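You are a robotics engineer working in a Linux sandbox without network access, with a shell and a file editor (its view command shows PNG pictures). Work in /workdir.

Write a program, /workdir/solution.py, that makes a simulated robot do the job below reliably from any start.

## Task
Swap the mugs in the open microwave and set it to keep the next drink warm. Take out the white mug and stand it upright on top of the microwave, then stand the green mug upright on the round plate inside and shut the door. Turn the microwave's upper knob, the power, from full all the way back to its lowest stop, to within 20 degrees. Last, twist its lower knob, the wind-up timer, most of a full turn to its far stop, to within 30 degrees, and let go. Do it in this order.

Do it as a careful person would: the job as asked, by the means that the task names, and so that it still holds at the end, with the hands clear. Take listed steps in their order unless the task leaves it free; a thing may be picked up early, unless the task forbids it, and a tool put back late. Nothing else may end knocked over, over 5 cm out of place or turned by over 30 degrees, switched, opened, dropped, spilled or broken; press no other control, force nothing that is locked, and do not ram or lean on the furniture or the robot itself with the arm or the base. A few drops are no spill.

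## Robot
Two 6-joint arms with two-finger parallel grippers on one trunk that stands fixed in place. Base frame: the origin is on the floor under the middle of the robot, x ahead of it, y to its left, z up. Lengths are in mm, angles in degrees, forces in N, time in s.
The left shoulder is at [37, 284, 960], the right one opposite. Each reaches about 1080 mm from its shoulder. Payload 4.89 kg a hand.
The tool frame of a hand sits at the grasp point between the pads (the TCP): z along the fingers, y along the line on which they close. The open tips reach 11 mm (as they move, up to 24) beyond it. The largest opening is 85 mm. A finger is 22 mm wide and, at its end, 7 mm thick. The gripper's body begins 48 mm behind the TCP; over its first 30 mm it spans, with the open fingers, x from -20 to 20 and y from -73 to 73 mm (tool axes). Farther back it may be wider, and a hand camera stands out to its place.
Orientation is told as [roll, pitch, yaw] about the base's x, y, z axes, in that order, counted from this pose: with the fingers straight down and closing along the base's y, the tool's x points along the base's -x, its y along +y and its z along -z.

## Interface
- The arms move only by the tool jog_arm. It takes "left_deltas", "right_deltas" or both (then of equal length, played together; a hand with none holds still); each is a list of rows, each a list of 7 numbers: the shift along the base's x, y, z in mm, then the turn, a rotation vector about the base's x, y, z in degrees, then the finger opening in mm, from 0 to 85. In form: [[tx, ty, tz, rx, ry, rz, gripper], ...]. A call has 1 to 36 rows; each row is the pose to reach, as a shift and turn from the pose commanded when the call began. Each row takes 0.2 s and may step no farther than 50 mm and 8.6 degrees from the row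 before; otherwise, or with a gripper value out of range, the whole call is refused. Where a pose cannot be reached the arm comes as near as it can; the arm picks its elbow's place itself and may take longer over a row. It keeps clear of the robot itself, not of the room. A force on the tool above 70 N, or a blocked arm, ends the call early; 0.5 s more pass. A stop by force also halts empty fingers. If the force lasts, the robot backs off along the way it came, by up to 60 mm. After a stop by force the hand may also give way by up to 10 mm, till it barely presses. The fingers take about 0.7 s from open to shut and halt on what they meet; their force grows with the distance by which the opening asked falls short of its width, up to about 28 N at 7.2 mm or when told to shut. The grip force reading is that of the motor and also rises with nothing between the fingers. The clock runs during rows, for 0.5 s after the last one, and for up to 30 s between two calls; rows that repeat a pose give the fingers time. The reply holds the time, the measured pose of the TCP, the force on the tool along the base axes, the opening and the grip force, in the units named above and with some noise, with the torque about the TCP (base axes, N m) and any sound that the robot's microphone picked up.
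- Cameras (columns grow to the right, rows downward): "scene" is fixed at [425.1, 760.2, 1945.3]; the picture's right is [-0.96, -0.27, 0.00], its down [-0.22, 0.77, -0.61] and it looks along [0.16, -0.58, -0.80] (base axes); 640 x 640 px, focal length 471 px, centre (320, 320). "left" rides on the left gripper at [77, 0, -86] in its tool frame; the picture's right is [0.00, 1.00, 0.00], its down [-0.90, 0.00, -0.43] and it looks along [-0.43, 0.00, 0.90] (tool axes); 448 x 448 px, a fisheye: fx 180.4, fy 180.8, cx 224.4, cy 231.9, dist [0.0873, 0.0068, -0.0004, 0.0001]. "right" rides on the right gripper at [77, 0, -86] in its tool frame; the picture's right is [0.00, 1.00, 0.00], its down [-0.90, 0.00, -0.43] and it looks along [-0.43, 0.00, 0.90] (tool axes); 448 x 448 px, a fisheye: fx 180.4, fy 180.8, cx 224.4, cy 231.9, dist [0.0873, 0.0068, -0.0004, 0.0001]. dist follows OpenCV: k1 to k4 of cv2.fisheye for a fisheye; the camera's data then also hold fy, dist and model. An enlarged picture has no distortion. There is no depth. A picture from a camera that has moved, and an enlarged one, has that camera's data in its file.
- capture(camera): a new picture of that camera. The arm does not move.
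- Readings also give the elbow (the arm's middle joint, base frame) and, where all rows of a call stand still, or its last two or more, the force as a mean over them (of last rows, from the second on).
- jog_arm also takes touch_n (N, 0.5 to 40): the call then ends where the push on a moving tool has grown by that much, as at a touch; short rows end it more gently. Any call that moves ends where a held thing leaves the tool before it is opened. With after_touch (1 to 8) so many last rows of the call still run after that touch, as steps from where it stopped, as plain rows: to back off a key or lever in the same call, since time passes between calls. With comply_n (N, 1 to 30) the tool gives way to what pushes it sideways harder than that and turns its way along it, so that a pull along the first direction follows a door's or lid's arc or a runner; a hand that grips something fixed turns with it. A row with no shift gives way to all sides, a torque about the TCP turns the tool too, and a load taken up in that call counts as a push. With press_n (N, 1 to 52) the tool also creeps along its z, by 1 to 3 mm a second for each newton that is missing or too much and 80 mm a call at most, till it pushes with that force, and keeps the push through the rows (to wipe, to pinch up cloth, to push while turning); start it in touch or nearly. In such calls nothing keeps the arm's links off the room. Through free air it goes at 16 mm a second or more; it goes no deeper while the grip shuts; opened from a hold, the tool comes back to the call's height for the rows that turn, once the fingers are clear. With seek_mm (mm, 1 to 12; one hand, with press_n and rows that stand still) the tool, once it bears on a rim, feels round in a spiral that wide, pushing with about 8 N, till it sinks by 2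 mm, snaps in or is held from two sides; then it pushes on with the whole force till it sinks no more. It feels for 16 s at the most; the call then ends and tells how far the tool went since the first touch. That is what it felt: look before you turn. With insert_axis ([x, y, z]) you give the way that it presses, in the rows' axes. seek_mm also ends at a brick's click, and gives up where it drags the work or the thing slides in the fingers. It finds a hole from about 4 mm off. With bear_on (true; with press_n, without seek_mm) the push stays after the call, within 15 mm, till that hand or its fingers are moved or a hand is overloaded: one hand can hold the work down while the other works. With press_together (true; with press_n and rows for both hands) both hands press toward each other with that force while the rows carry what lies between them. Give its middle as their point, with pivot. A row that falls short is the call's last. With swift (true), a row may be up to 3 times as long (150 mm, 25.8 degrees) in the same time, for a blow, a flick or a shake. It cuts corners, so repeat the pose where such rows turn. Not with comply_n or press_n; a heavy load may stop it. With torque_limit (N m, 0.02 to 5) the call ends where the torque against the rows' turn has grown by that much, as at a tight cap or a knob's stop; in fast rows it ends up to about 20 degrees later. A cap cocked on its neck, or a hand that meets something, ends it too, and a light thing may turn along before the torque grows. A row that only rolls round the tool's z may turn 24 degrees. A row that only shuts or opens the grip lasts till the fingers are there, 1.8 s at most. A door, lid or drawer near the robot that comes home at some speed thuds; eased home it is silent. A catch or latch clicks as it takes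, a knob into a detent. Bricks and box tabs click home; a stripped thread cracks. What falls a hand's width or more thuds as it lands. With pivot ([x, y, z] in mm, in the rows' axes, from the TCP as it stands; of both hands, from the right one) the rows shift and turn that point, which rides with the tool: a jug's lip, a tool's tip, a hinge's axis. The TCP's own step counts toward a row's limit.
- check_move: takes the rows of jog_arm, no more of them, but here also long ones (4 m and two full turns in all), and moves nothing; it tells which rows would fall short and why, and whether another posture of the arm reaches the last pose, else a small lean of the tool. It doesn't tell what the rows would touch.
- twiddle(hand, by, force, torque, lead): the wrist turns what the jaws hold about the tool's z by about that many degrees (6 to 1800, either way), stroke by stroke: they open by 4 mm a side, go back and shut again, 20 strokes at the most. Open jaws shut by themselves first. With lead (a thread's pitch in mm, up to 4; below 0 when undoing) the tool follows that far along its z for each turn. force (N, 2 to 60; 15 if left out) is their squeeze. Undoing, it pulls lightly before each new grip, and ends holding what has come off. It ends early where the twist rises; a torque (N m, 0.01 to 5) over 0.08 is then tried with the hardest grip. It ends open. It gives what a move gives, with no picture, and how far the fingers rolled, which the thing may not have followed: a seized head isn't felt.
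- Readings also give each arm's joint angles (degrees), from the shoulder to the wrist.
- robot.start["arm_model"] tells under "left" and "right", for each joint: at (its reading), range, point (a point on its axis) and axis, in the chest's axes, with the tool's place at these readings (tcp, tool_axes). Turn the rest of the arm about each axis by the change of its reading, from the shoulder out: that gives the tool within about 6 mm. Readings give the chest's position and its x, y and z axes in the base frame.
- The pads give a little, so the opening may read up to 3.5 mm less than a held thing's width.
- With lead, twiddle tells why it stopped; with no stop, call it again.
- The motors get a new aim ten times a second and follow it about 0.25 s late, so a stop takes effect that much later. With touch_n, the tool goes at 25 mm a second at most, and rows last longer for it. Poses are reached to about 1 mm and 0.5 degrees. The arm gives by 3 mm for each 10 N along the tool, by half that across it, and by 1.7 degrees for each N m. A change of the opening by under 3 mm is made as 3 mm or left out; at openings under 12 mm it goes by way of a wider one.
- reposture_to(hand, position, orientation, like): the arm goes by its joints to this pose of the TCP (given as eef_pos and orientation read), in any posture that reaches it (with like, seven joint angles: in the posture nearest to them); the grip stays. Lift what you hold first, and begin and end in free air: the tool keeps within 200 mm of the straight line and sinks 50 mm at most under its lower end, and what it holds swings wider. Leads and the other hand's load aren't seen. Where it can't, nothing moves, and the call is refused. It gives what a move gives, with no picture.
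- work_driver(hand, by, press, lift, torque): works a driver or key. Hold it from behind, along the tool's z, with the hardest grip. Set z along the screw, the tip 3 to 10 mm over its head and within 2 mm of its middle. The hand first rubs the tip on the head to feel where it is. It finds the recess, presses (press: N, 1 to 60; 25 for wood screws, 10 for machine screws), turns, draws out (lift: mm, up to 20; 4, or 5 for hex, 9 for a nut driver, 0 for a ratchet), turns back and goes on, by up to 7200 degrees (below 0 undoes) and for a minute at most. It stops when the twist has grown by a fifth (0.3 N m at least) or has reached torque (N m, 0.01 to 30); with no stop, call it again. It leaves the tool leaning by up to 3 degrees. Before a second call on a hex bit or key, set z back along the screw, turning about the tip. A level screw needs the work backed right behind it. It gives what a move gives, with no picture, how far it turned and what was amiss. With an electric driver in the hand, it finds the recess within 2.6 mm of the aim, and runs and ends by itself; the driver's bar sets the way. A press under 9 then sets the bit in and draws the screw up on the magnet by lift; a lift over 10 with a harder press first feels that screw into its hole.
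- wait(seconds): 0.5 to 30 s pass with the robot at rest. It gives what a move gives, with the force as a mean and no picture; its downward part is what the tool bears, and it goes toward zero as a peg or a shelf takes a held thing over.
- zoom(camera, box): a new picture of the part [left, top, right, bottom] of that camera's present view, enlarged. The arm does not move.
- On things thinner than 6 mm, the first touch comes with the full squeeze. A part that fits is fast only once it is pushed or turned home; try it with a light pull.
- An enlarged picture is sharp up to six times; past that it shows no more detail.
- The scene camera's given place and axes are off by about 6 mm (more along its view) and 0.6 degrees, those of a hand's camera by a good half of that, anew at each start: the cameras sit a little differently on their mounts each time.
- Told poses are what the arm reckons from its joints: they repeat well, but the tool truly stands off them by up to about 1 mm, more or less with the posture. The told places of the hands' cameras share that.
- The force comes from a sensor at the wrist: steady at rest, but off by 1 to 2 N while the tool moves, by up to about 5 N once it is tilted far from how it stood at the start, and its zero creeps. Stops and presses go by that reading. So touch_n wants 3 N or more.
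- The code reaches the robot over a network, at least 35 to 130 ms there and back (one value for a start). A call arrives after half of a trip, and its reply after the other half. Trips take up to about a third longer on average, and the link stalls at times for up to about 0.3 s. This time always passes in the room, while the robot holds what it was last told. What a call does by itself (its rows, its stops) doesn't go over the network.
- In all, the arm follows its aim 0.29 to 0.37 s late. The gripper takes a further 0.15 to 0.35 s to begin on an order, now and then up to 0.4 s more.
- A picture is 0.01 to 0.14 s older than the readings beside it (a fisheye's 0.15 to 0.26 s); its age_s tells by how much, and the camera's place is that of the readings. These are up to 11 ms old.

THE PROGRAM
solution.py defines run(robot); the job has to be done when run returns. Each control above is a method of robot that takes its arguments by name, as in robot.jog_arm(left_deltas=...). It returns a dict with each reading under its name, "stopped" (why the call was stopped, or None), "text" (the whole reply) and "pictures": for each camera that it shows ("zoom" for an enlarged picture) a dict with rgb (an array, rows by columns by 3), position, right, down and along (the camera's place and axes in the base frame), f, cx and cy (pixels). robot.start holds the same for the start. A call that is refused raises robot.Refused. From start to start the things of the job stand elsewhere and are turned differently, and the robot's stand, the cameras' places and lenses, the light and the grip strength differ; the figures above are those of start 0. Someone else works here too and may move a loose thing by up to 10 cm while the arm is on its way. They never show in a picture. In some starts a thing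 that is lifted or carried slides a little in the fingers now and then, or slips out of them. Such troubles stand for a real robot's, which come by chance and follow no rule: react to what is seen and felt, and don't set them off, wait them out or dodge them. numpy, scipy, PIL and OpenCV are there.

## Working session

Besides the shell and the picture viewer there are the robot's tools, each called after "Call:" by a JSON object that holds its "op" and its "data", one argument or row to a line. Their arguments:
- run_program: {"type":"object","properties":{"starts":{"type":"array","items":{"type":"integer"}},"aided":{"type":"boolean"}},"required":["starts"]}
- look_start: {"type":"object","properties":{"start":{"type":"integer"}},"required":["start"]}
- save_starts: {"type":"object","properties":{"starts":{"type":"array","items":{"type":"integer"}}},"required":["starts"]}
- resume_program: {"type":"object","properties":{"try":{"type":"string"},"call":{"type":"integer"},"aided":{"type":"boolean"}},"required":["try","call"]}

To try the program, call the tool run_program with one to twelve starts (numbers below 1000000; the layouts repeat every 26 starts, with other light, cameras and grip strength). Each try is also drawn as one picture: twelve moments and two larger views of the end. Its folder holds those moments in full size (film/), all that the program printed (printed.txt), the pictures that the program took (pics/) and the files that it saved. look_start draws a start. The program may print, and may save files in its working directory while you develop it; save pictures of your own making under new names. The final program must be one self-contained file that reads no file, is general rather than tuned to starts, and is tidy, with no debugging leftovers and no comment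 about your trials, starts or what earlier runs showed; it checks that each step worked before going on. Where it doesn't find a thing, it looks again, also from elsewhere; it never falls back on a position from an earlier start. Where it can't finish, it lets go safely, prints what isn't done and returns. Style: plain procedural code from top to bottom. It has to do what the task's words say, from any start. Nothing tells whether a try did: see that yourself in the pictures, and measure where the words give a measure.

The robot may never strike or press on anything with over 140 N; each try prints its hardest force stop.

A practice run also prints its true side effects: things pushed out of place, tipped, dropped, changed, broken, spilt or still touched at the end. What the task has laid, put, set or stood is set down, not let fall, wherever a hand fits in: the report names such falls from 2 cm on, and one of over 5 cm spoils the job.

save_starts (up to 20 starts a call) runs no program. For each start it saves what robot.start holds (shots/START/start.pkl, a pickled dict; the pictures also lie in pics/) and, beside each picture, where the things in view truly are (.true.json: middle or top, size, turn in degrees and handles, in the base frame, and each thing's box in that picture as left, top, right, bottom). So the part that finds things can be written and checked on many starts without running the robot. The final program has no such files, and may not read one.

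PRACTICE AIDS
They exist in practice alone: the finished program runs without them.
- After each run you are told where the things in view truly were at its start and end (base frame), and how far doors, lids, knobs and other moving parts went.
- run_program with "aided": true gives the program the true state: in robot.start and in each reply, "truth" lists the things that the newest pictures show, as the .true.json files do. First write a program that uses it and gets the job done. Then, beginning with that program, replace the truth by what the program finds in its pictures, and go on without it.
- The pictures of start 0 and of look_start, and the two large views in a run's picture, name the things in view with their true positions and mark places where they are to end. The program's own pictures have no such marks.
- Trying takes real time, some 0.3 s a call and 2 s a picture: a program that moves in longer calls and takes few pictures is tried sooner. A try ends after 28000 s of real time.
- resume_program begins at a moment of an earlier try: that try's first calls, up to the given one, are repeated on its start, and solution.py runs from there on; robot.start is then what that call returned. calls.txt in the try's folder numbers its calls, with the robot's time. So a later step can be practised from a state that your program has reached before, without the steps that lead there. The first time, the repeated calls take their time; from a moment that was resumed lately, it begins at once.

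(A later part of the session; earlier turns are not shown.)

```bash
cd /workdir; ls; ls src dev runs; cat src/10_model.py
```

```text
dev
pics
runs
shots
solution.py
src
start0
dev:
base.py
feas.py
m1.png
m2.png
m3.png
mont.py
o1.txt
o2.txt
plantest.py
summ.py
t1.py
t2.py
t3.py
truth.py
vis.py
wire.py

runs:
003_start0
004_start0
005_start2
006_start2
007_start2
008_start2

src:
10_model.py
20_plan.py
"""Swap the mugs in the microwave, shut its door, turn the power down and wind up the timer.

A pose is (x, y, z, yaw, pitch, roll): the TCP, the bearing of the fingers, their slope below the
horizon and the turn about them; at roll 0 the camera hangs under the hand.
The oven's frame has its origin on the counter under the middle of the opening, x pointing inward.
A mug is (x, y, z, bearing of the handle), at the middle of its foot.
"""
import itertools

import cv2
import numpy as np
from scipy.optimize import least_squares
from scipy.spatial.transform import Rotation

UP = np.array([0.0, 0.0, 1.0])
SIDE = {"left": 1.0, "right": -1.0}
OTHER = {"left": "right", "right": "left"}
OPEN = 85.0

# The robot: link lengths, joint limits with a reserve, and its stand as boxes.
UPPER_ARM, FOREARM, WRIST_OFFSET, WRIST_LINK, TOOL_LENGTH = 425.0, 392.0, 134.0, 100.0, 242.0
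JOINT_LOW = np.array([-165, -90, 12, -60, 15, -172])
JOINT_HIGH = np.array([165, 107, 158, 268, 165, 172])
STAND = np.array([[(-200, -570, 0), (165, 570, 800)], [(-125, -30, 0), (-60, 30, 2000)]], np.float32)

# The microwave and its surroundings, in the oven's frame.
PLATE, PLATE_RADIUS, TOP = np.array([148.0, 0.0, 52.0]), 124.0, 270.0
HINGE, DOOR_OPEN = np.array([-32.0, 181.0, 0.0]), 100.0
POWER_KNOB, TIMER_KNOB = np.array([-62.0, -221.0, 194.0]), np.array([-62.0, -221.0, 97.0])
ROOM = np.array([
    [(-4, -277, 0), (324, -155, TOP)], [(-4, 155, 0), (324, 183, TOP)],
    [(-2, -277, 241), (324, 183, TOP)], [(-5, -277, 0), (324, 183, 40)],
    [(294, -277, 0), (324, 183, TOP)], [(-32, -277, 0), (0, -165, TOP)],
    [(-62, -241, 77), (0, -201, 214)], [(-50, -1400, -980), (600, 240, 0)],
    [(-130, -1400, -980), (0, 240, -55)], [(320, -1400, 450), (600, 300, 900)],
    [(425, -1400, 0), (600, -277, 250)]], np.float32)
DOOR = np.array([[(-2, -34, 12), (346, 0, TOP)], [(308, 0, 45), (324, 46, 235)]], np.float32)

# The mugs: the handle is a tube along these (radius, height) points.
MUG_RADIUS, MUG_HEIGHT, TUBE = 39.0, 90.0, 5.5
HANDLE = np.array([(42, 73.5), (50, 73.5), (58, 73.5), (66, 70), (71, 64), (72.5, 56), (72.5, 48),
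                   (72.5, 40), (70, 32), (64, 26), (56, 22), (49, 19), (42, 17)])


# ---------------------------------------------------------------- geometry

def heading(degrees):
    angle = np.radians(degrees)
    return np.stack([np.cos(angle), np.sin(angle), np.zeros_like(angle)], -1)


def spin(degrees):
    return Rotation.from_euler("z", degrees, degrees=True).as_matrix()


def wrap(degrees):
    return (degrees + 180.0) % 360.0 - 180.0


def grid(*values):
    return np.array(list(itertools.product(*values)), float)


def from_oven(job, points):
    return job["oven"][:3] + np.asarray(points, float) @ spin(job["oven"][3]).T


def to_oven(job, points):
    return (points - job["oven"][:3]) @ spin(job["oven"][3])


def tool_axes(poses):
    """For each pose, the matrix whose columns are the tool's axes."""
    pitch, roll = np.radians(poses[..., 4:5]), np.radians(poses[..., 5:6])
    z = heading(poses[..., 3]) * np.cos(pitch) - UP * np.sin(pitch)
    y = heading(poses[..., 3] + 90)
    x = np.cross(y, z)
    return np.stack([x * np.cos(roll) + y * np.sin(roll), y * np.cos(roll) - x * np.sin(roll), z], -1)


def arm_spheres(job, hand, poses, axes):
    """Inverse kinematics: the room left to the joint limits, and spheres that cover the arm."""
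    def dot(a, b):
        return (a * b).sum(1)

    mirror = np.array([1.0, SIDE[hand], 1.0])
    tool_x, tool_z = axes[:, :, 0] * mirror, axes[:, :, 2] * mirror
    wrist = (poses[:, :3] - job["base"][hand]) * mirror - TOOL_LENGTH * tool_z
    reach = np.hypot(wrist[:, 0], wrist[:, 1])
    swing = np.degrees(np.arctan2(wrist[:, 1], wrist[:, 0]) + np.arcsin(WRIST_OFFSET / np.maximum(reach, WRIST_OFFSET)))
    outward, inward = heading(swing), heading(swing - 90)
    tilt = np.arctan2(-dot(tool_z, outward), -tool_z[:, 2])
    link = outward * np.cos(tilt)[:, None] - UP * np.sin(tilt)[:, None]
    end = wrist - WRIST_LINK * link - (WRIST_OFFSET - 7) * inward
    far, high = dot(end, outward), end[:, 2]
    bend = np.arccos(np.clip((far**2 + high**2 - UPPER_ARM**2 - FOREARM**2) / (2 * UPPER_ARM * FOREARM), -1, 1))
    lean = np.arctan2(far, high) - np.arctan2(FOREARM * np.sin(bend), UPPER_ARM + FOREARM * np.cos(bend))
    joints = np.degrees(np.stack([np.radians(swing), lean, bend, lean + bend - tilt,
                                  np.arccos(np.clip(dot(tool_z, inward), -1, 1)),
                                  np.arctan2(dot(np.cross(link, tool_x), tool_z), -dot(link, tool_x))], 1))
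    slack = np.minimum(4 * np.minimum(joints - JOINT_LOW, JOINT_HIGH - joints).min(1), reach - 165)
    elbow = UPPER_ARM * (outward * np.sin(lean)[:, None] + UP * np.cos(lean)[:, None])
    links = [(138 * inward, elbow + 138 * inward, 72, 7), (elbow + 7 * inward, end, 66, 10),
             (end, wrist - WRIST_LINK * link, 42, 4), (wrist - 50 * link, wrist, 42, 2),
             (wrist - 25 * tool_z, wrist + 100 * tool_z, 40, 7)]
    centres = np.concatenate([np.linspace(a, b, count, axis=1) for a, b, _, count in links], 1)
    radii = np.concatenate([[radius] * count for _, _, radius, count in links])
    return slack, centres * mirror + job["base"][hand], radii


def hand_boxes(opening):
    """One half (y > 0) of the gripper with its camera, as boxes in the tool frame."""
    pad, tip = opening / 2, 24 - 13 * (opening / OPEN) ** 2
    return np.array([[(-11, pad, tip - 38), (11, pad + 14, tip)],
                     [(-19, max(pad - 2.5, 0), -95), (19, max(pad + 32.5, 58), tip - 40)],
                     [(-19, 25, -70), (19, 40, -43)], [(-20, 0, -65), (20, 40, -48)],
                     [(-28, 0, -80), (28, 30, -65)], [(-38, 0, -140), (38, 20, -80)],
                     [(66, 0, -112), (97, 13, -83)], [(-53, 0, -119), (-28, 18, -81)]], np.float32)


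def mug_spheres(mug):
    """Small spheres that cover a mug's wall and handle."""
    rings = [heading(np.arange(0, 360, 15.0)) * (MUG_RADIUS - 2) + UP * z for z in (2, 30, 50, 70, 88)]
    handle = heading(mug[3]) * HANDLE[:, :1] + UP * HANDLE[:, 1:]
    return mug[:3] + np.concatenate(rings + [handle]), np.r_[np.full(120, 2.0), np.full(len(HANDLE), TUBE)]


def box_gap(points, boxes):
    """Signed distance from each point to the nearest box."""
    x, y, z = np.ascontiguousarray(np.moveaxis(points, -1, 0), np.float32)
    gap = np.full(x.shape, 1e4, np.float32)
    for low, high in boxes:
        a, b, c = [np.maximum(low[i] - v, v - high[i]) for i, v in enumerate((x, y, z))]
        inside = np.minimum(np.maximum(np.maximum(a, b), c), 0)
        gap = np.minimum(gap, inside + np.sqrt(np.maximum(a, 0)**2 + np.maximum(b, 0)**2 + np.maximum(c, 0)**2))
    return gap


def post_gap(points, foot, radius, height):
    return np.maximum(np.hypot(points[..., 0] - foot[0], points[..., 1] - foot[1]) - radius,
                      np.maximum(points[..., 2] - foot[2] - height, foot[2] - points[..., 2]))


def room_gap(job, points, door):
    """Distance from points (poses x points x 3) to the furniture, the door and the clutter."""
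    local = to_oven(job, points)
    angle = np.reshape(door, (-1, 1))
    on_door = np.stack([((local - HINGE) * way).sum(-1) for way in (heading(-90 - angle), heading(180 - angle), UP)], -1)
    return np.minimum.reduce([box_gap(local, ROOM), box_gap(local, job["clutter"]), box_gap(on_door, DOOR),
                              post_gap(local, PLATE * [1, 1, 0], PLATE_RADIUS, PLATE[2])])


def hand_to_mug_gap(poses, axes, mug, opening=OPEN):
    centres, radii = mug_spheres(mug)
    local = (centres - poses[:, None, :3]) @ axes
    local[..., 1] = np.abs(local[..., 1])
    return (box_gap(local, hand_boxes(opening)) - radii).min(1)


def clearance(job, hand, poses, mugs=None, load=None, opening=OPEN, door=None):
    """For each pose, the room that arm, hand and load have. Close passes by a mug count for more than they are."""
    door = job["door"] if door is None else door
    axes = tool_axes(poses)
    slack, centres, radii = arm_spheres(job, hand, poses, axes)
    corners = np.concatenate([grid((low[0], high[0]), (-high[1], high[1]), (low[2], high[2]))
                              for low, high in hand_boxes(opening)[[0, 1, 5, 6, 7]]])
    if load is not None:
        corners = np.concatenate([corners, load])
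    tool = poses[:, None, :3] + corners @ axes.transpose(0, 2, 1)
    padding = np.r_[np.zeros(40), np.full(len(corners) - 40, 3.0)]
    gaps = [slack, (room_gap(job, centres, door) - radii).min(1), (room_gap(job, tool, door) + padding).min(1),
            (box_gap(centres[:, 7:], STAND) - radii[7:]).min(1)]
    for mug in (job["mugs"] if mugs is None else mugs).values():
        gaps.append((post_gap(centres, mug, MUG_RADIUS + 25, MUG_HEIGHT) - radii)[:, :-2].min(1))
        near = np.linalg.norm(poses[:, :3] - mug[:3], axis=1) < 300
        gap = np.full(len(poses), 1e4)
        if near.any():
            gap[near] = hand_to_mug_gap(poses[near], axes[near], mug, opening)
        if load is not None:
            gap = np.minimum(gap, post_gap(tool[:, 40:], mug, 2 * MUG_RADIUS, MUG_HEIGHT).min(1))
        gaps.append(gap + np.minimum(2 * gap, 7))
    return np.minimum.reduce(gaps)
```

```bash
cd /workdir; cat src/20_plan.py; cat dev/plantest.py dev/truth.py dev/vis.py dev/base.py
```

```text
# ---------------------------------------------------------------- planning

def step_size(change):
    """One length for shifts and turns together."""
    return np.maximum(np.linalg.norm(change[..., :3], axis=-1), 4.5 * np.linalg.norm(change[..., 3:], axis=-1))


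def densify(path, spacing):
    parts = [np.linspace(a, b, int(step_size(b - a) / spacing) + 2)[1:] for a, b in zip(path, path[1:])]
    return np.concatenate([path[:1]] + parts)


def free_route(job, hand, start, goal, **scene):
    """A way with room to spare between two poses, straight or by one or two detours; None if there is none."""
    ends = clearance(job, hand, np.array([start, goal]), **scene)
    random = np.random.default_rng(0)
    spread = np.array([130, 130, 130, 20, 0 if scene.get("load") is not None else 15, 0])
    vias = np.array([start, goal]) + random.normal(size=(500, 2, 6)) * spread * random.uniform(0.2, 1.6, (500, 1, 1))
    vias[:200] = vias[:200, :1] + (goal - start) * random.uniform(0, 1, (200, 1, 1))
    vias = vias[clearance(job, hand, vias.reshape(-1, 6), **scene).reshape(-1, 2).min(1) > 25]
    routes = [np.array([start, goal])] + [np.array([start, *via, goal]) for via in vias]
    routes.sort(key=lambda route: step_size(np.diff(route, axis=0)).sum())
    for wanted in (28, 14):
        for route in routes:
            poses = densify(route, 12)
            needed = np.minimum.reduce([np.full(len(poses), wanted), ends[0] - 2 + step_size(poses - start) / 10,
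                                        ends[1] - 2 + step_size(poses - goal) / 10])
            if all((clearance(job, hand, poses[k::4], **scene) >= needed[k::4]).all() for k in range(min(4, len(poses)))):
                return route
    return None


def way_out(job, hand, pose, **scene):
    """The roomiest way back from a tight pose into free air, found by a beam search, and its least clearance."""
    tilts = (0,) if scene.get("load") is not None else (-1, 0, 1)
    moves = grid((-3, 0, 3), (-4, -2, 0, 2), (-1.5, 0, 1.5), tilts)
    effort = 0.02 * np.abs(moves / [3, 4, 1.5, 1]).sum(1)
    paths, costs, least = pose[None, None], np.zeros(1), np.full(1, np.inf)
    for _ in range(50):
        last = paths[:, -1]
        shifts = np.c_[moves[:, 1], moves[:, 0], np.full(len(moves), -8)] @ tool_axes(last).transpose(0, 2, 1)
        turns = np.broadcast_to(np.c_[moves[:, 2:], np.zeros(len(moves))], shifts.shape)
        options = (last[:, None] + np.concatenate([shifts, turns], 2)).reshape(-1, 6)
        parent = np.repeat(np.arange(len(last)), len(moves))
        gap = clearance(job, hand, options, **scene)
        total = costs[parent] + np.exp(-np.minimum(gap, 40) / 5) * 20 - 0.02 * np.minimum(gap, 40) + np.tile(effort, len(last))
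        order = np.argsort(total)
        _, first = np.unique(np.round(options[order] / [9, 6, 3, 3, 2, 1]), axis=0, return_index=True)
        keep = order[np.sort(first)[:4]]
        paths = np.concatenate([paths[parent[keep]], options[keep, None]], 1)
        costs, least = total[keep], np.minimum(least[parent[keep]], gap[keep])
        if gap[keep[0]] >= 30 or least[0] < 0:
            break
    return paths[0], least[0]


def hold_poses(foot, holds):
    """Tool poses for holds (yaw, pitch, height, how far the TCP stays short of the axis) on a mug standing at foot."""
    return np.c_[foot - heading(holds[:, 0]) * holds[:, 3:4] + UP * holds[:, 2:3], holds[:, :2], np.zeros(len(holds))]


def load_points(mug, pose):
    """The outline of a held mug in the tool frame."""
    rings = [heading(np.arange(0, 360, 30.0)) * (MUG_RADIUS + 3) + UP * z for z in (0, MUG_HEIGHT)]
    handle = heading(mug[3]) * 2 * MUG_RADIUS + UP * np.array([[20], [80]])
    return (mug[:3] + np.concatenate(rings + [handle]) - pose[:3]) @ tool_axes(pose)


def firmness(holds):
    """How far the pads reach down the mug's wall."""
    return MUG_HEIGHT - holds[:, 2] + 11 / np.cos(np.radians(np.minimum(holds[:, 1], 45)))


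def rank_holds(job, hand, name, holds):
    """The holds that fit on the mug where it stands, with a merit for each."""
    mug = job["mugs"][name]
    poses = hold_poses(mug[:3], holds)
    others = {key: value for key, value in job["mugs"].items() if key != name}
    keep = arm_spheres(job, hand, poses, tool_axes(poses))[0] > 2
    holds, poses = holds[keep], poses[keep]
    room = clearance(job, hand, poses, mugs=others)
    holds, poses, room = holds[room > 2], poses[room > 2], room[room > 2]
    axes = tool_axes(poses)
    handle = heading(mug[3]) * HANDLE[:, :1] + UP * HANDLE[:, 1:] + mug[:3]
    snug = np.full(len(poses), 10.0)
    for back in range(0, 61, 10):
        local = (handle - poses[:, None, :3]) @ axes + [0, 0, back]
        local[..., 1] = np.abs(local[..., 1])
        snug = np.minimum(snug, box_gap(local, hand_boxes(OPEN)).min(1) - TUBE)
    keep = (snug > 1.5) & (hand_to_mug_gap(poses, axes, mug) > 1.5)
    merit = (10 * np.log(np.minimum(firmness(holds), 36)) + 5 * np.log(np.maximum(snug, 1))
             + 8 * np.log(np.minimum(room, 20)) - 0.4 * holds[:, 3])
    return holds[keep], merit[keep]


def distinct(holds, merit, count):
    """The best few holds that differ from one another."""
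    order = np.argsort(-merit)
    _, first = np.unique(np.round(holds[order, :3] / [12, 5, 10]), axis=0, return_index=True)
    return order[np.sort(first)[:count]]


def plan_pick(job, hand, name, hold):
    """The way in to a hold and the way out with the mug; None where either is too tight."""
    mug = job["mugs"][name]
    others = {key: value for key, value in job["mugs"].items() if key != name}
    pose = hold_poses(mug[:3], hold[None])[0]
    load = load_points(mug, pose)
    empty, room = way_out(job, hand, pose)
    if room < 2:
        return None
    laden, room = way_out(job, hand, pose + [0, 0, 1.5, 0, 0, 0], mugs=others, load=load)
    return None if room < 2 else {"hand": hand, "hold": hold, "load": load, "reach": empty[::-1], "lift": laden}


def plan_transfer(job, hand, name, holds, spots, yaws, bearing=None):
    """Plan to take the mug by one of the holds and stand it on one of the spots (x, y, z, cost).

    With a bearing, the handle should end up pointing that way. Returns None if nothing fits.
    """
    mug = job["mugs"][name]
    others = {key: value for key, value in job["mugs"].items() if key != name}
    holds, merit = rank_holds(job, hand, name, holds)
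    if not len(holds):
        return None
    spot, yaw = np.repeat(spots, len(yaws), axis=0), np.tile(yaws, len(spots))
    kinds, kind = np.unique(holds[:, 1:], axis=0, return_inverse=True)
    fits = []
    for rest in kinds:
        poses = hold_poses(spot[:, :3], np.c_[yaw, np.tile(rest, (len(yaw), 1))])
        room = clearance(job, hand, poses + [0, 0, 3, 0, 0, 0], mugs=others)
        fits.append(np.where(room > 3, 8 * np.log(np.clip(room, 1, 20)) - spot[:, 3], -np.inf))
    ends = np.array(fits)[kind.ravel()] - 0.01 * np.abs(yaw - holds[:, :1])
    if bearing is not None:
        ends -= 0.1 * np.maximum(np.abs(wrap(mug[3] + yaw - holds[:, :1] - bearing)) - 20, 0)
    merit = merit + ends.max(1)
    for i in distinct(holds, merit, 8):
        plan = plan_pick(job, hand, name, holds[i]) if np.isfinite(merit[i]) else None
        if plan is None:
            continue
        j = ends[i].argmax()
        placed = np.r_[spot[j, :3], mug[3] + yaw[j] - holds[i, 0]]
        pose = hold_poses(placed[:3], np.r_[yaw[j], holds[i, 1:]][None])[0]
        lower, room = way_out(job, hand, pose + [0, 0, 5, 0, 0, 0], mugs=others, load=plan["load"])
        if room < 2 or way_out(job, hand, pose, mugs={**others, name: placed})[1] < 2:
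            continue
        carry = free_route(job, hand, plan["lift"][-1], lower[-1], mugs=others, load=plan["load"])
        if carry is not None:
            return {**plan, "carry": np.concatenate([plan["lift"], carry[1:-1], lower[-1:]]), "lower": lower[::-1], "placed": placed}
    return None


def plan_pull_forward(job, hand, name, holds):
    """Plan to bring a mug that stands deep in the oven to the front of the plate, just clear of it."""
    mug = job["mugs"][name]
    holds, merit = rank_holds(job, hand, name, holds)
    for i in distinct(holds, merit, 12) if len(holds) else []:
        plan = plan_pick(job, hand, name, holds[i])
        if plan is None:
            continue
        path = plan["lift"]
        feet = np.c_[(path[:, :3] + heading(path[:, 3]) * holds[i, 3])[:, :2], np.full(len(path), mug[2])]
        local = to_oven(job, feet)
        on_plate = np.nonzero((np.linalg.norm(local - PLATE, axis=1) < PLATE_RADIUS - 52) & (local[:, 0] > 80))[0]
        if len(on_plate) and on_plate[-1] >= 2:
            k = on_plate[-1]
            return {**plan, "carry": path[:k + 1], "lower": path[k:k + 1], "placed": np.r_[feet[k], mug[3] + path[k, 3] - holds[i, 0]]}
    return None


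def oven_spots(job, xs, ys, z, middle, cost):
    local = grid(xs, ys, [z])
    return np.c_[from_oven(job, local), cost * np.hypot(*(local[:, :2] - middle).T)]


def side_holds(yaws):
    """Firm holds from the side, flat enough to go through the oven's opening."""
    holds = grid(yaws, (10, 13, 16, 19, 22, 25, 28, 31), (45, 49, 56, 62, 68, 74, 78, 81, 84), (1,))
    return holds[firmness(holds) >= 17.5]


def plan_white(job, hand):
    """From the oven to its top if a firm hold can be had; otherwise to the front of the plate first."""
    yaws = job["oven"][3] + np.arange(-52, 53, 4.0)
    spots = oven_spots(job, (90, 125, 160), (-150, -100, -47, 0, 50), TOP, (160, -47), 0.04)
    plan = plan_transfer(job, hand, "white", side_holds(yaws), spots, yaws[1::3])
    roomy = plan is not None and clearance(job, hand, plan["reach"]).min() >= 4.5
    if roomy or to_oven(job, job["mugs"]["white"][:3])[0] > 250:
        return plan
    light = grid(yaws, np.arange(8, 23, 2), (49, 74, 81, 84, 87, 90, 93), (3, 9, 15))
    return plan_pull_forward(job, hand, "white", light) or plan


def plan_green(job, hand):
    """From the counter onto the plate if a firm hold can be had; otherwise to a handier place on the counter first."""
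    around = job["oven"][3] + np.arange(-100, 101, 5.0)
    plate = oven_spots(job, (118, 133, 148), (-25, 0, 25), PLATE[2], PLATE[:2], 0.12)
    plan = plan_transfer(job, hand, "green", side_holds(around), plate, job["oven"][3] + np.arange(-35, 36, 5.0))
    if plan is not None:
        return plan
    spots = oven_spots(job, (20, 60, 100), (-380, -420, -460, -500), 0, (40, -400), 0.01)
    spots = spots[box_gap(to_oven(job, spots[:, :3]), job["clutter"]) > 100]
    trials = grid(np.arange(len(spots)), around)
    room = clearance(job, hand, hold_poses(spots[trials[:, 0].astype(int), :3], grid(around, [25], [65], [1])[np.tile(np.arange(len(around)), len(spots))]), mugs={})
    good = (room > 6).reshape(len(spots), -1)
    if not good.any():
        return None
    spots[:, 3] -= 6 * np.log(np.maximum(good.sum(1), 0.1))
    bearing = np.median(around[good[spots[:, 3].argmin()]])
    steep = grid(around[::2], (30, 40, 50, 60, 70), (62, 70, 78, 84), (1,))
    for helper in sorted(SIDE, key=lambda arm: np.linalg.norm(job["base"][arm] - job["mugs"]["green"][:3])):
        plan = plan_transfer(job, helper, "green", steep, spots[good.any(1)], around[::2], bearing)
        if plan is not None:
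            return plan
    return None


import sys,time; sys.path.insert(0,'/workdir/dev')
from truth import truth
for f in ['10_model','20_plan']: exec(open(f'/workdir/src/{f}.py').read())
def mkjob(i):
    T=truth(i); O=T['O']
    return {'oven':np.r_[O,0.],'door':100.,'base':{'left':np.array([60,420,960.]),'right':np.array([60,-420,960.])},
      'clutter':np.array([[(95,-740,0),(185,-625,100)],[(40,-900,0),(130,-815,100)]],np.float32),'mugs':{'white':T['white'],'green':T['green']}}
def desc(job,plan,name):
    if plan is None: return 'NONE'
    h=plan['hand']; others={k:v for k,v in job['mugs'].items() if k!=name}
    c1=clearance(job,h,plan['reach']).min(); c2=clearance(job,h,densify(plan['carry'],6),mugs=others,load=plan['load'])[2:].min(); c3=clearance(job,h,plan['lower'],mugs=others,load=plan['load']).min()
    return f"{h[0]} hold{plan['hold'].astype(int)} h{wrap(job['mugs'][name][3]-plan['hold'][0]):.0f} c{c1:.0f}/{c2:.0f}/{c3:.0f} n{len(plan['reach'])} ->{np.round(to_oven(job,plan['placed'][:3])).astype(int)}{wrap(plan['placed'][3]):.0f}"
def sim(job,name,tag):
    hand='left' if job['oven'][1]>100 else 'right'
    out=[]; t=time.time(); ok=False
    print(tag,name,job['oven'][:2],np.round(to_oven(job,job['mugs'][name][:3]))[:2],round(job['mugs'][name][3]),end=' ')
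    for k in range(3):
        plan=(plan_white if name=='white' else plan_green)(job,hand)
        out.append(desc(job,plan,name))
        if plan is None: break
        job['mugs'][name]=plan['placed']
        if abs(to_oven(job,plan['placed'][:3])[2]-(TOP if name=='white' else PLATE[2]))<5: ok=True; break
    print('OK' if ok else 'FAIL',' | '.join(out),f'{time.time()-t:.1f}s',flush=True)
if __name__=='__main__':
    for i in map(int,sys.argv[1:]):
        job=mkjob(i); sim(job,'white',i); sim(job,'green',i)
import json, numpy as np
def truth(i):
    T={}
    for c in ['scene','left','right']:
        for th in json.load(open(f'/workdir/shots/{i%26}/pics/000_{c}.true.json'))['things']:
            T.setdefault((th['name'],tuple(th.get('centre',th.get('top')))),th)
    out={}
    for th in T.values():
        if th['name']=='microwave top': out['O']=np.array(th['top'])+[686-848,47,-270]
    for th in T.values():
        if th['name']=='mug':
            a=np.radians(th['yaw']); b=np.array(th['centre'])-[19.5*np.cos(a),19.5*np.sin(a),45]
            k='white' if b[2]>1000 else 'red' if abs(b[1]-out['O'][1]+667)<8 and th['yaw']==-110 else 'green'
            out[k]=np.r_[b,th['yaw']]
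    return out
import numpy as np, cv2, pickle, json
def project(pic, P):
    d = np.asarray(P,float) - pic['position']
    x, y, z = d@pic['right'], d@pic['down'], d@pic['along']
    if pic.get('model')=='fisheye':
        r = np.hypot(x,y)+1e-9; t = np.arctan2(r,z); k = pic['dist']; t2=t*t
        s = t*(1+t2*(k[0]+t2*(k[1]+t2*(k[2]+t2*k[3]))))/r
    else:
        s = 1/np.maximum(z,1e-3)
    return np.stack([pic['cx']+pic['f']*x*s, pic['cy']+pic.get('fy',pic['f'])*y*s],-1)
def ray(pic, uv):
    uv=np.asarray(uv,float)
    x=(uv[...,0]-pic['cx'])/pic['f']; y=(uv[...,1]-pic['cy'])/pic.get('fy',pic['f'])
    if pic.get('model')=='fisheye':
        rd=np.hypot(x,y)+1e-12; ts=np.linspace(0,1.7,400); k=pic['dist']; t2=ts*ts
        t=np.interp(rd,ts*(1+t2*(k[0]+t2*(k[1]+t2*(k[2]+t2*k[3])))),ts)
        x,y,z=x/rd*np.sin(t),y/rd*np.sin(t),np.cos(t)
    else: z=np.ones_like(x)
    d=x[...,None]*pic['right']+y[...,None]*pic['down']+z[...,None]*pic['along']
    return d/np.linalg.norm(d,axis=-1,keepdims=True)
def load(png):
    p=json.load(open(png[:-4]+'.json'))
    for k in ['position','right','down','along','dist']:
        if k in p: p[k]=np.array(p[k])
    p['rgb']=cv2.imread(png)[...,::-1].copy()
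    return p
def rect(pic, origin, U, V, ur, vr, s=2, grid=20, gamma=1.0):
    us=np.arange(ur[0],ur[1],np.sign(ur[1]-ur[0])/s); vs=np.arange(vr[0],vr[1],np.sign(vr[1]-vr[0])/s)
    P=np.array(origin,float)+us[None,:,None]*np.array(U)+vs[:,None,None]*np.array(V)
    uv=project(pic,P).astype(np.float32)
    im=cv2.remap(pic['rgb'],uv[...,0],uv[...,1],cv2.INTER_CUBIC)[...,::-1].copy()
    im=(255*(im/255.)**gamma).astype(np.uint8)
    if grid:
        o=im.copy()
        for u in range(int(np.ceil(min(ur)/grid)*grid),max(ur),grid):
            c=int(abs(u-ur[0])*s); cv2.line(o,(c,0),(c,im.shape[0]),(255,255,0),1); cv2.putText(im,str(u),(c+1,10),0,0.33,(0,255,0),1);cv2.putText(o,str(u),(c+1,10),0,0.33,(0,255,0),1)
        for v in range(int(np.ceil(min(vr)/grid)*grid),max(vr),grid):
            c=int(abs(v-vr[0])*s); cv2.line(o,(0,c),(im.shape[1],c),(255,255,0),1); cv2.putText(im,str(v),(1,c-1),0,0.33,(0,255,0),1);cv2.putText(o,str(v),(1,c-1),0,0.33,(0,255,0),1)
        im=cv2.addWeighted(im,0.75,o,0.25,0)
    return im
def tri(obs):
    A=np.zeros((3,3)); b=np.zeros(3)
    for pic,uv in obs:
        d=ray(pic,uv); M=np.eye(3)-np.outer(d,d); A+=M; b+=M@pic['position']
    X=np.linalg.solve(A,b)
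    return X,[np.round(project(p,X)-uv,1) for p,uv in obs]
import numpy as np, cv2, pickle
from scipy.spatial.transform import Rotation as Rot
DOWN = np.diag([-1.0, 1.0, -1.0])
def rot_of(r, hand): return Rot.from_euler('xyz', r[hand+'_orientation'], degrees=True).as_matrix() @ DOWN
def aim(yaw, pitch, roll=0.0):
    """tool pointing at azimuth yaw, pitch below the horizon; roll 0: camera under/behind, 180: camera on top"""
    return Rot.from_euler('z', yaw, degrees=True).as_matrix() @ Rot.from_euler('y', pitch-90, degrees=True).as_matrix() @ DOWN @ Rot.from_euler('z', roll, degrees=True).as_matrix()
def ik(hand, p, R, flip):
    m = np.array([1, 1 if hand=='left' else -1, 1.0])
    p = np.asarray(p)*m; z = R[:,2]*m; x = R[:,0]*m
    c = p - 242*z - [60,420,960]
    r = np.hypot(c[0], c[1])
    if r < 140: return None
    az = np.arctan2(c[1], c[0]) + np.arcsin(134/r)
    u = np.array([np.cos(az), np.sin(az), 0]); n = np.array([np.sin(az), -np.cos(az), 0])
    q6 = np.arccos(np.clip(z@n,-1,1)) * (-1 if flip else 1)
    d = (z - n*np.cos(q6))/np.sin(q6)
    th = np.arctan2(-d@u, -d[2])
    w = u*np.cos(th) - np.array([0,0,1])*np.sin(th)
    a, b = c@u - 100*np.cos(th), c[2] + 100*np.sin(th)
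    k = (a*a+b*b-425**2-392**2)/(2*425*392)
    if abs(k)>1: return None
    q4 = np.arccos(k); q2 = np.arctan2(a,b) - np.arctan2(392*np.sin(q4), 425+392*np.cos(q4))
    q5 = (np.degrees(q2+q4-th)+76.5)%360-76.5
    q7 = np.arctan2(np.cross(-w,x)@(-z), -w@x)
    return np.array([-np.degrees(az), np.degrees(q2), 0, np.degrees(q4), q5, np.degrees(q6), np.degrees(q7)])
S = {}
def go(robot, hand, p, R, grip=85, step=40, **kw):
    r = S['r']
    p0 = np.array(r[hand+'_eef_pos']); R0 = rot_of(r, hand)
    dp = np.asarray(p,float)-p0; dr = Rot.from_matrix(R@R0.T).as_rotvec(degrees=True)
    n = int(max(1, np.ceil(np.linalg.norm(dp)/step), np.ceil(np.linalg.norm(dr)/8)))
    rows = [[*(dp*k/n), *(dr*k/n), grip] for k in range(1,n+1)]
    rows = [[float(v) for v in row] for row in rows]
    S['r'] = r = robot.jog_arm(**{hand+'_deltas':rows}, **kw)
    print(hand, 'to', np.round(p), '->', r[hand+'_eef_pos'], r[hand+'_joint angles'], 'stop', r['stopped'], 'F', r[hand+'_contact_force'], 'M', r[hand+'_moment'], 'w', r[hand+'_gripper_width'], 't', r['time'], list(r.get('pictures',{})))
    return r
def repost(robot, hand, p, R, flip):
    q = ik(hand, p, R, flip)
    print('ik', q)
    e = Rot.from_matrix(R@DOWN).as_euler('xyz', degrees=True)
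    S['r'] = r = robot.reposture_to(hand=hand, position=[float(v) for v in p], orientation=[float(v) for v in e], like=[float(v) for v in q])
    print(r['text'])
    return r
```

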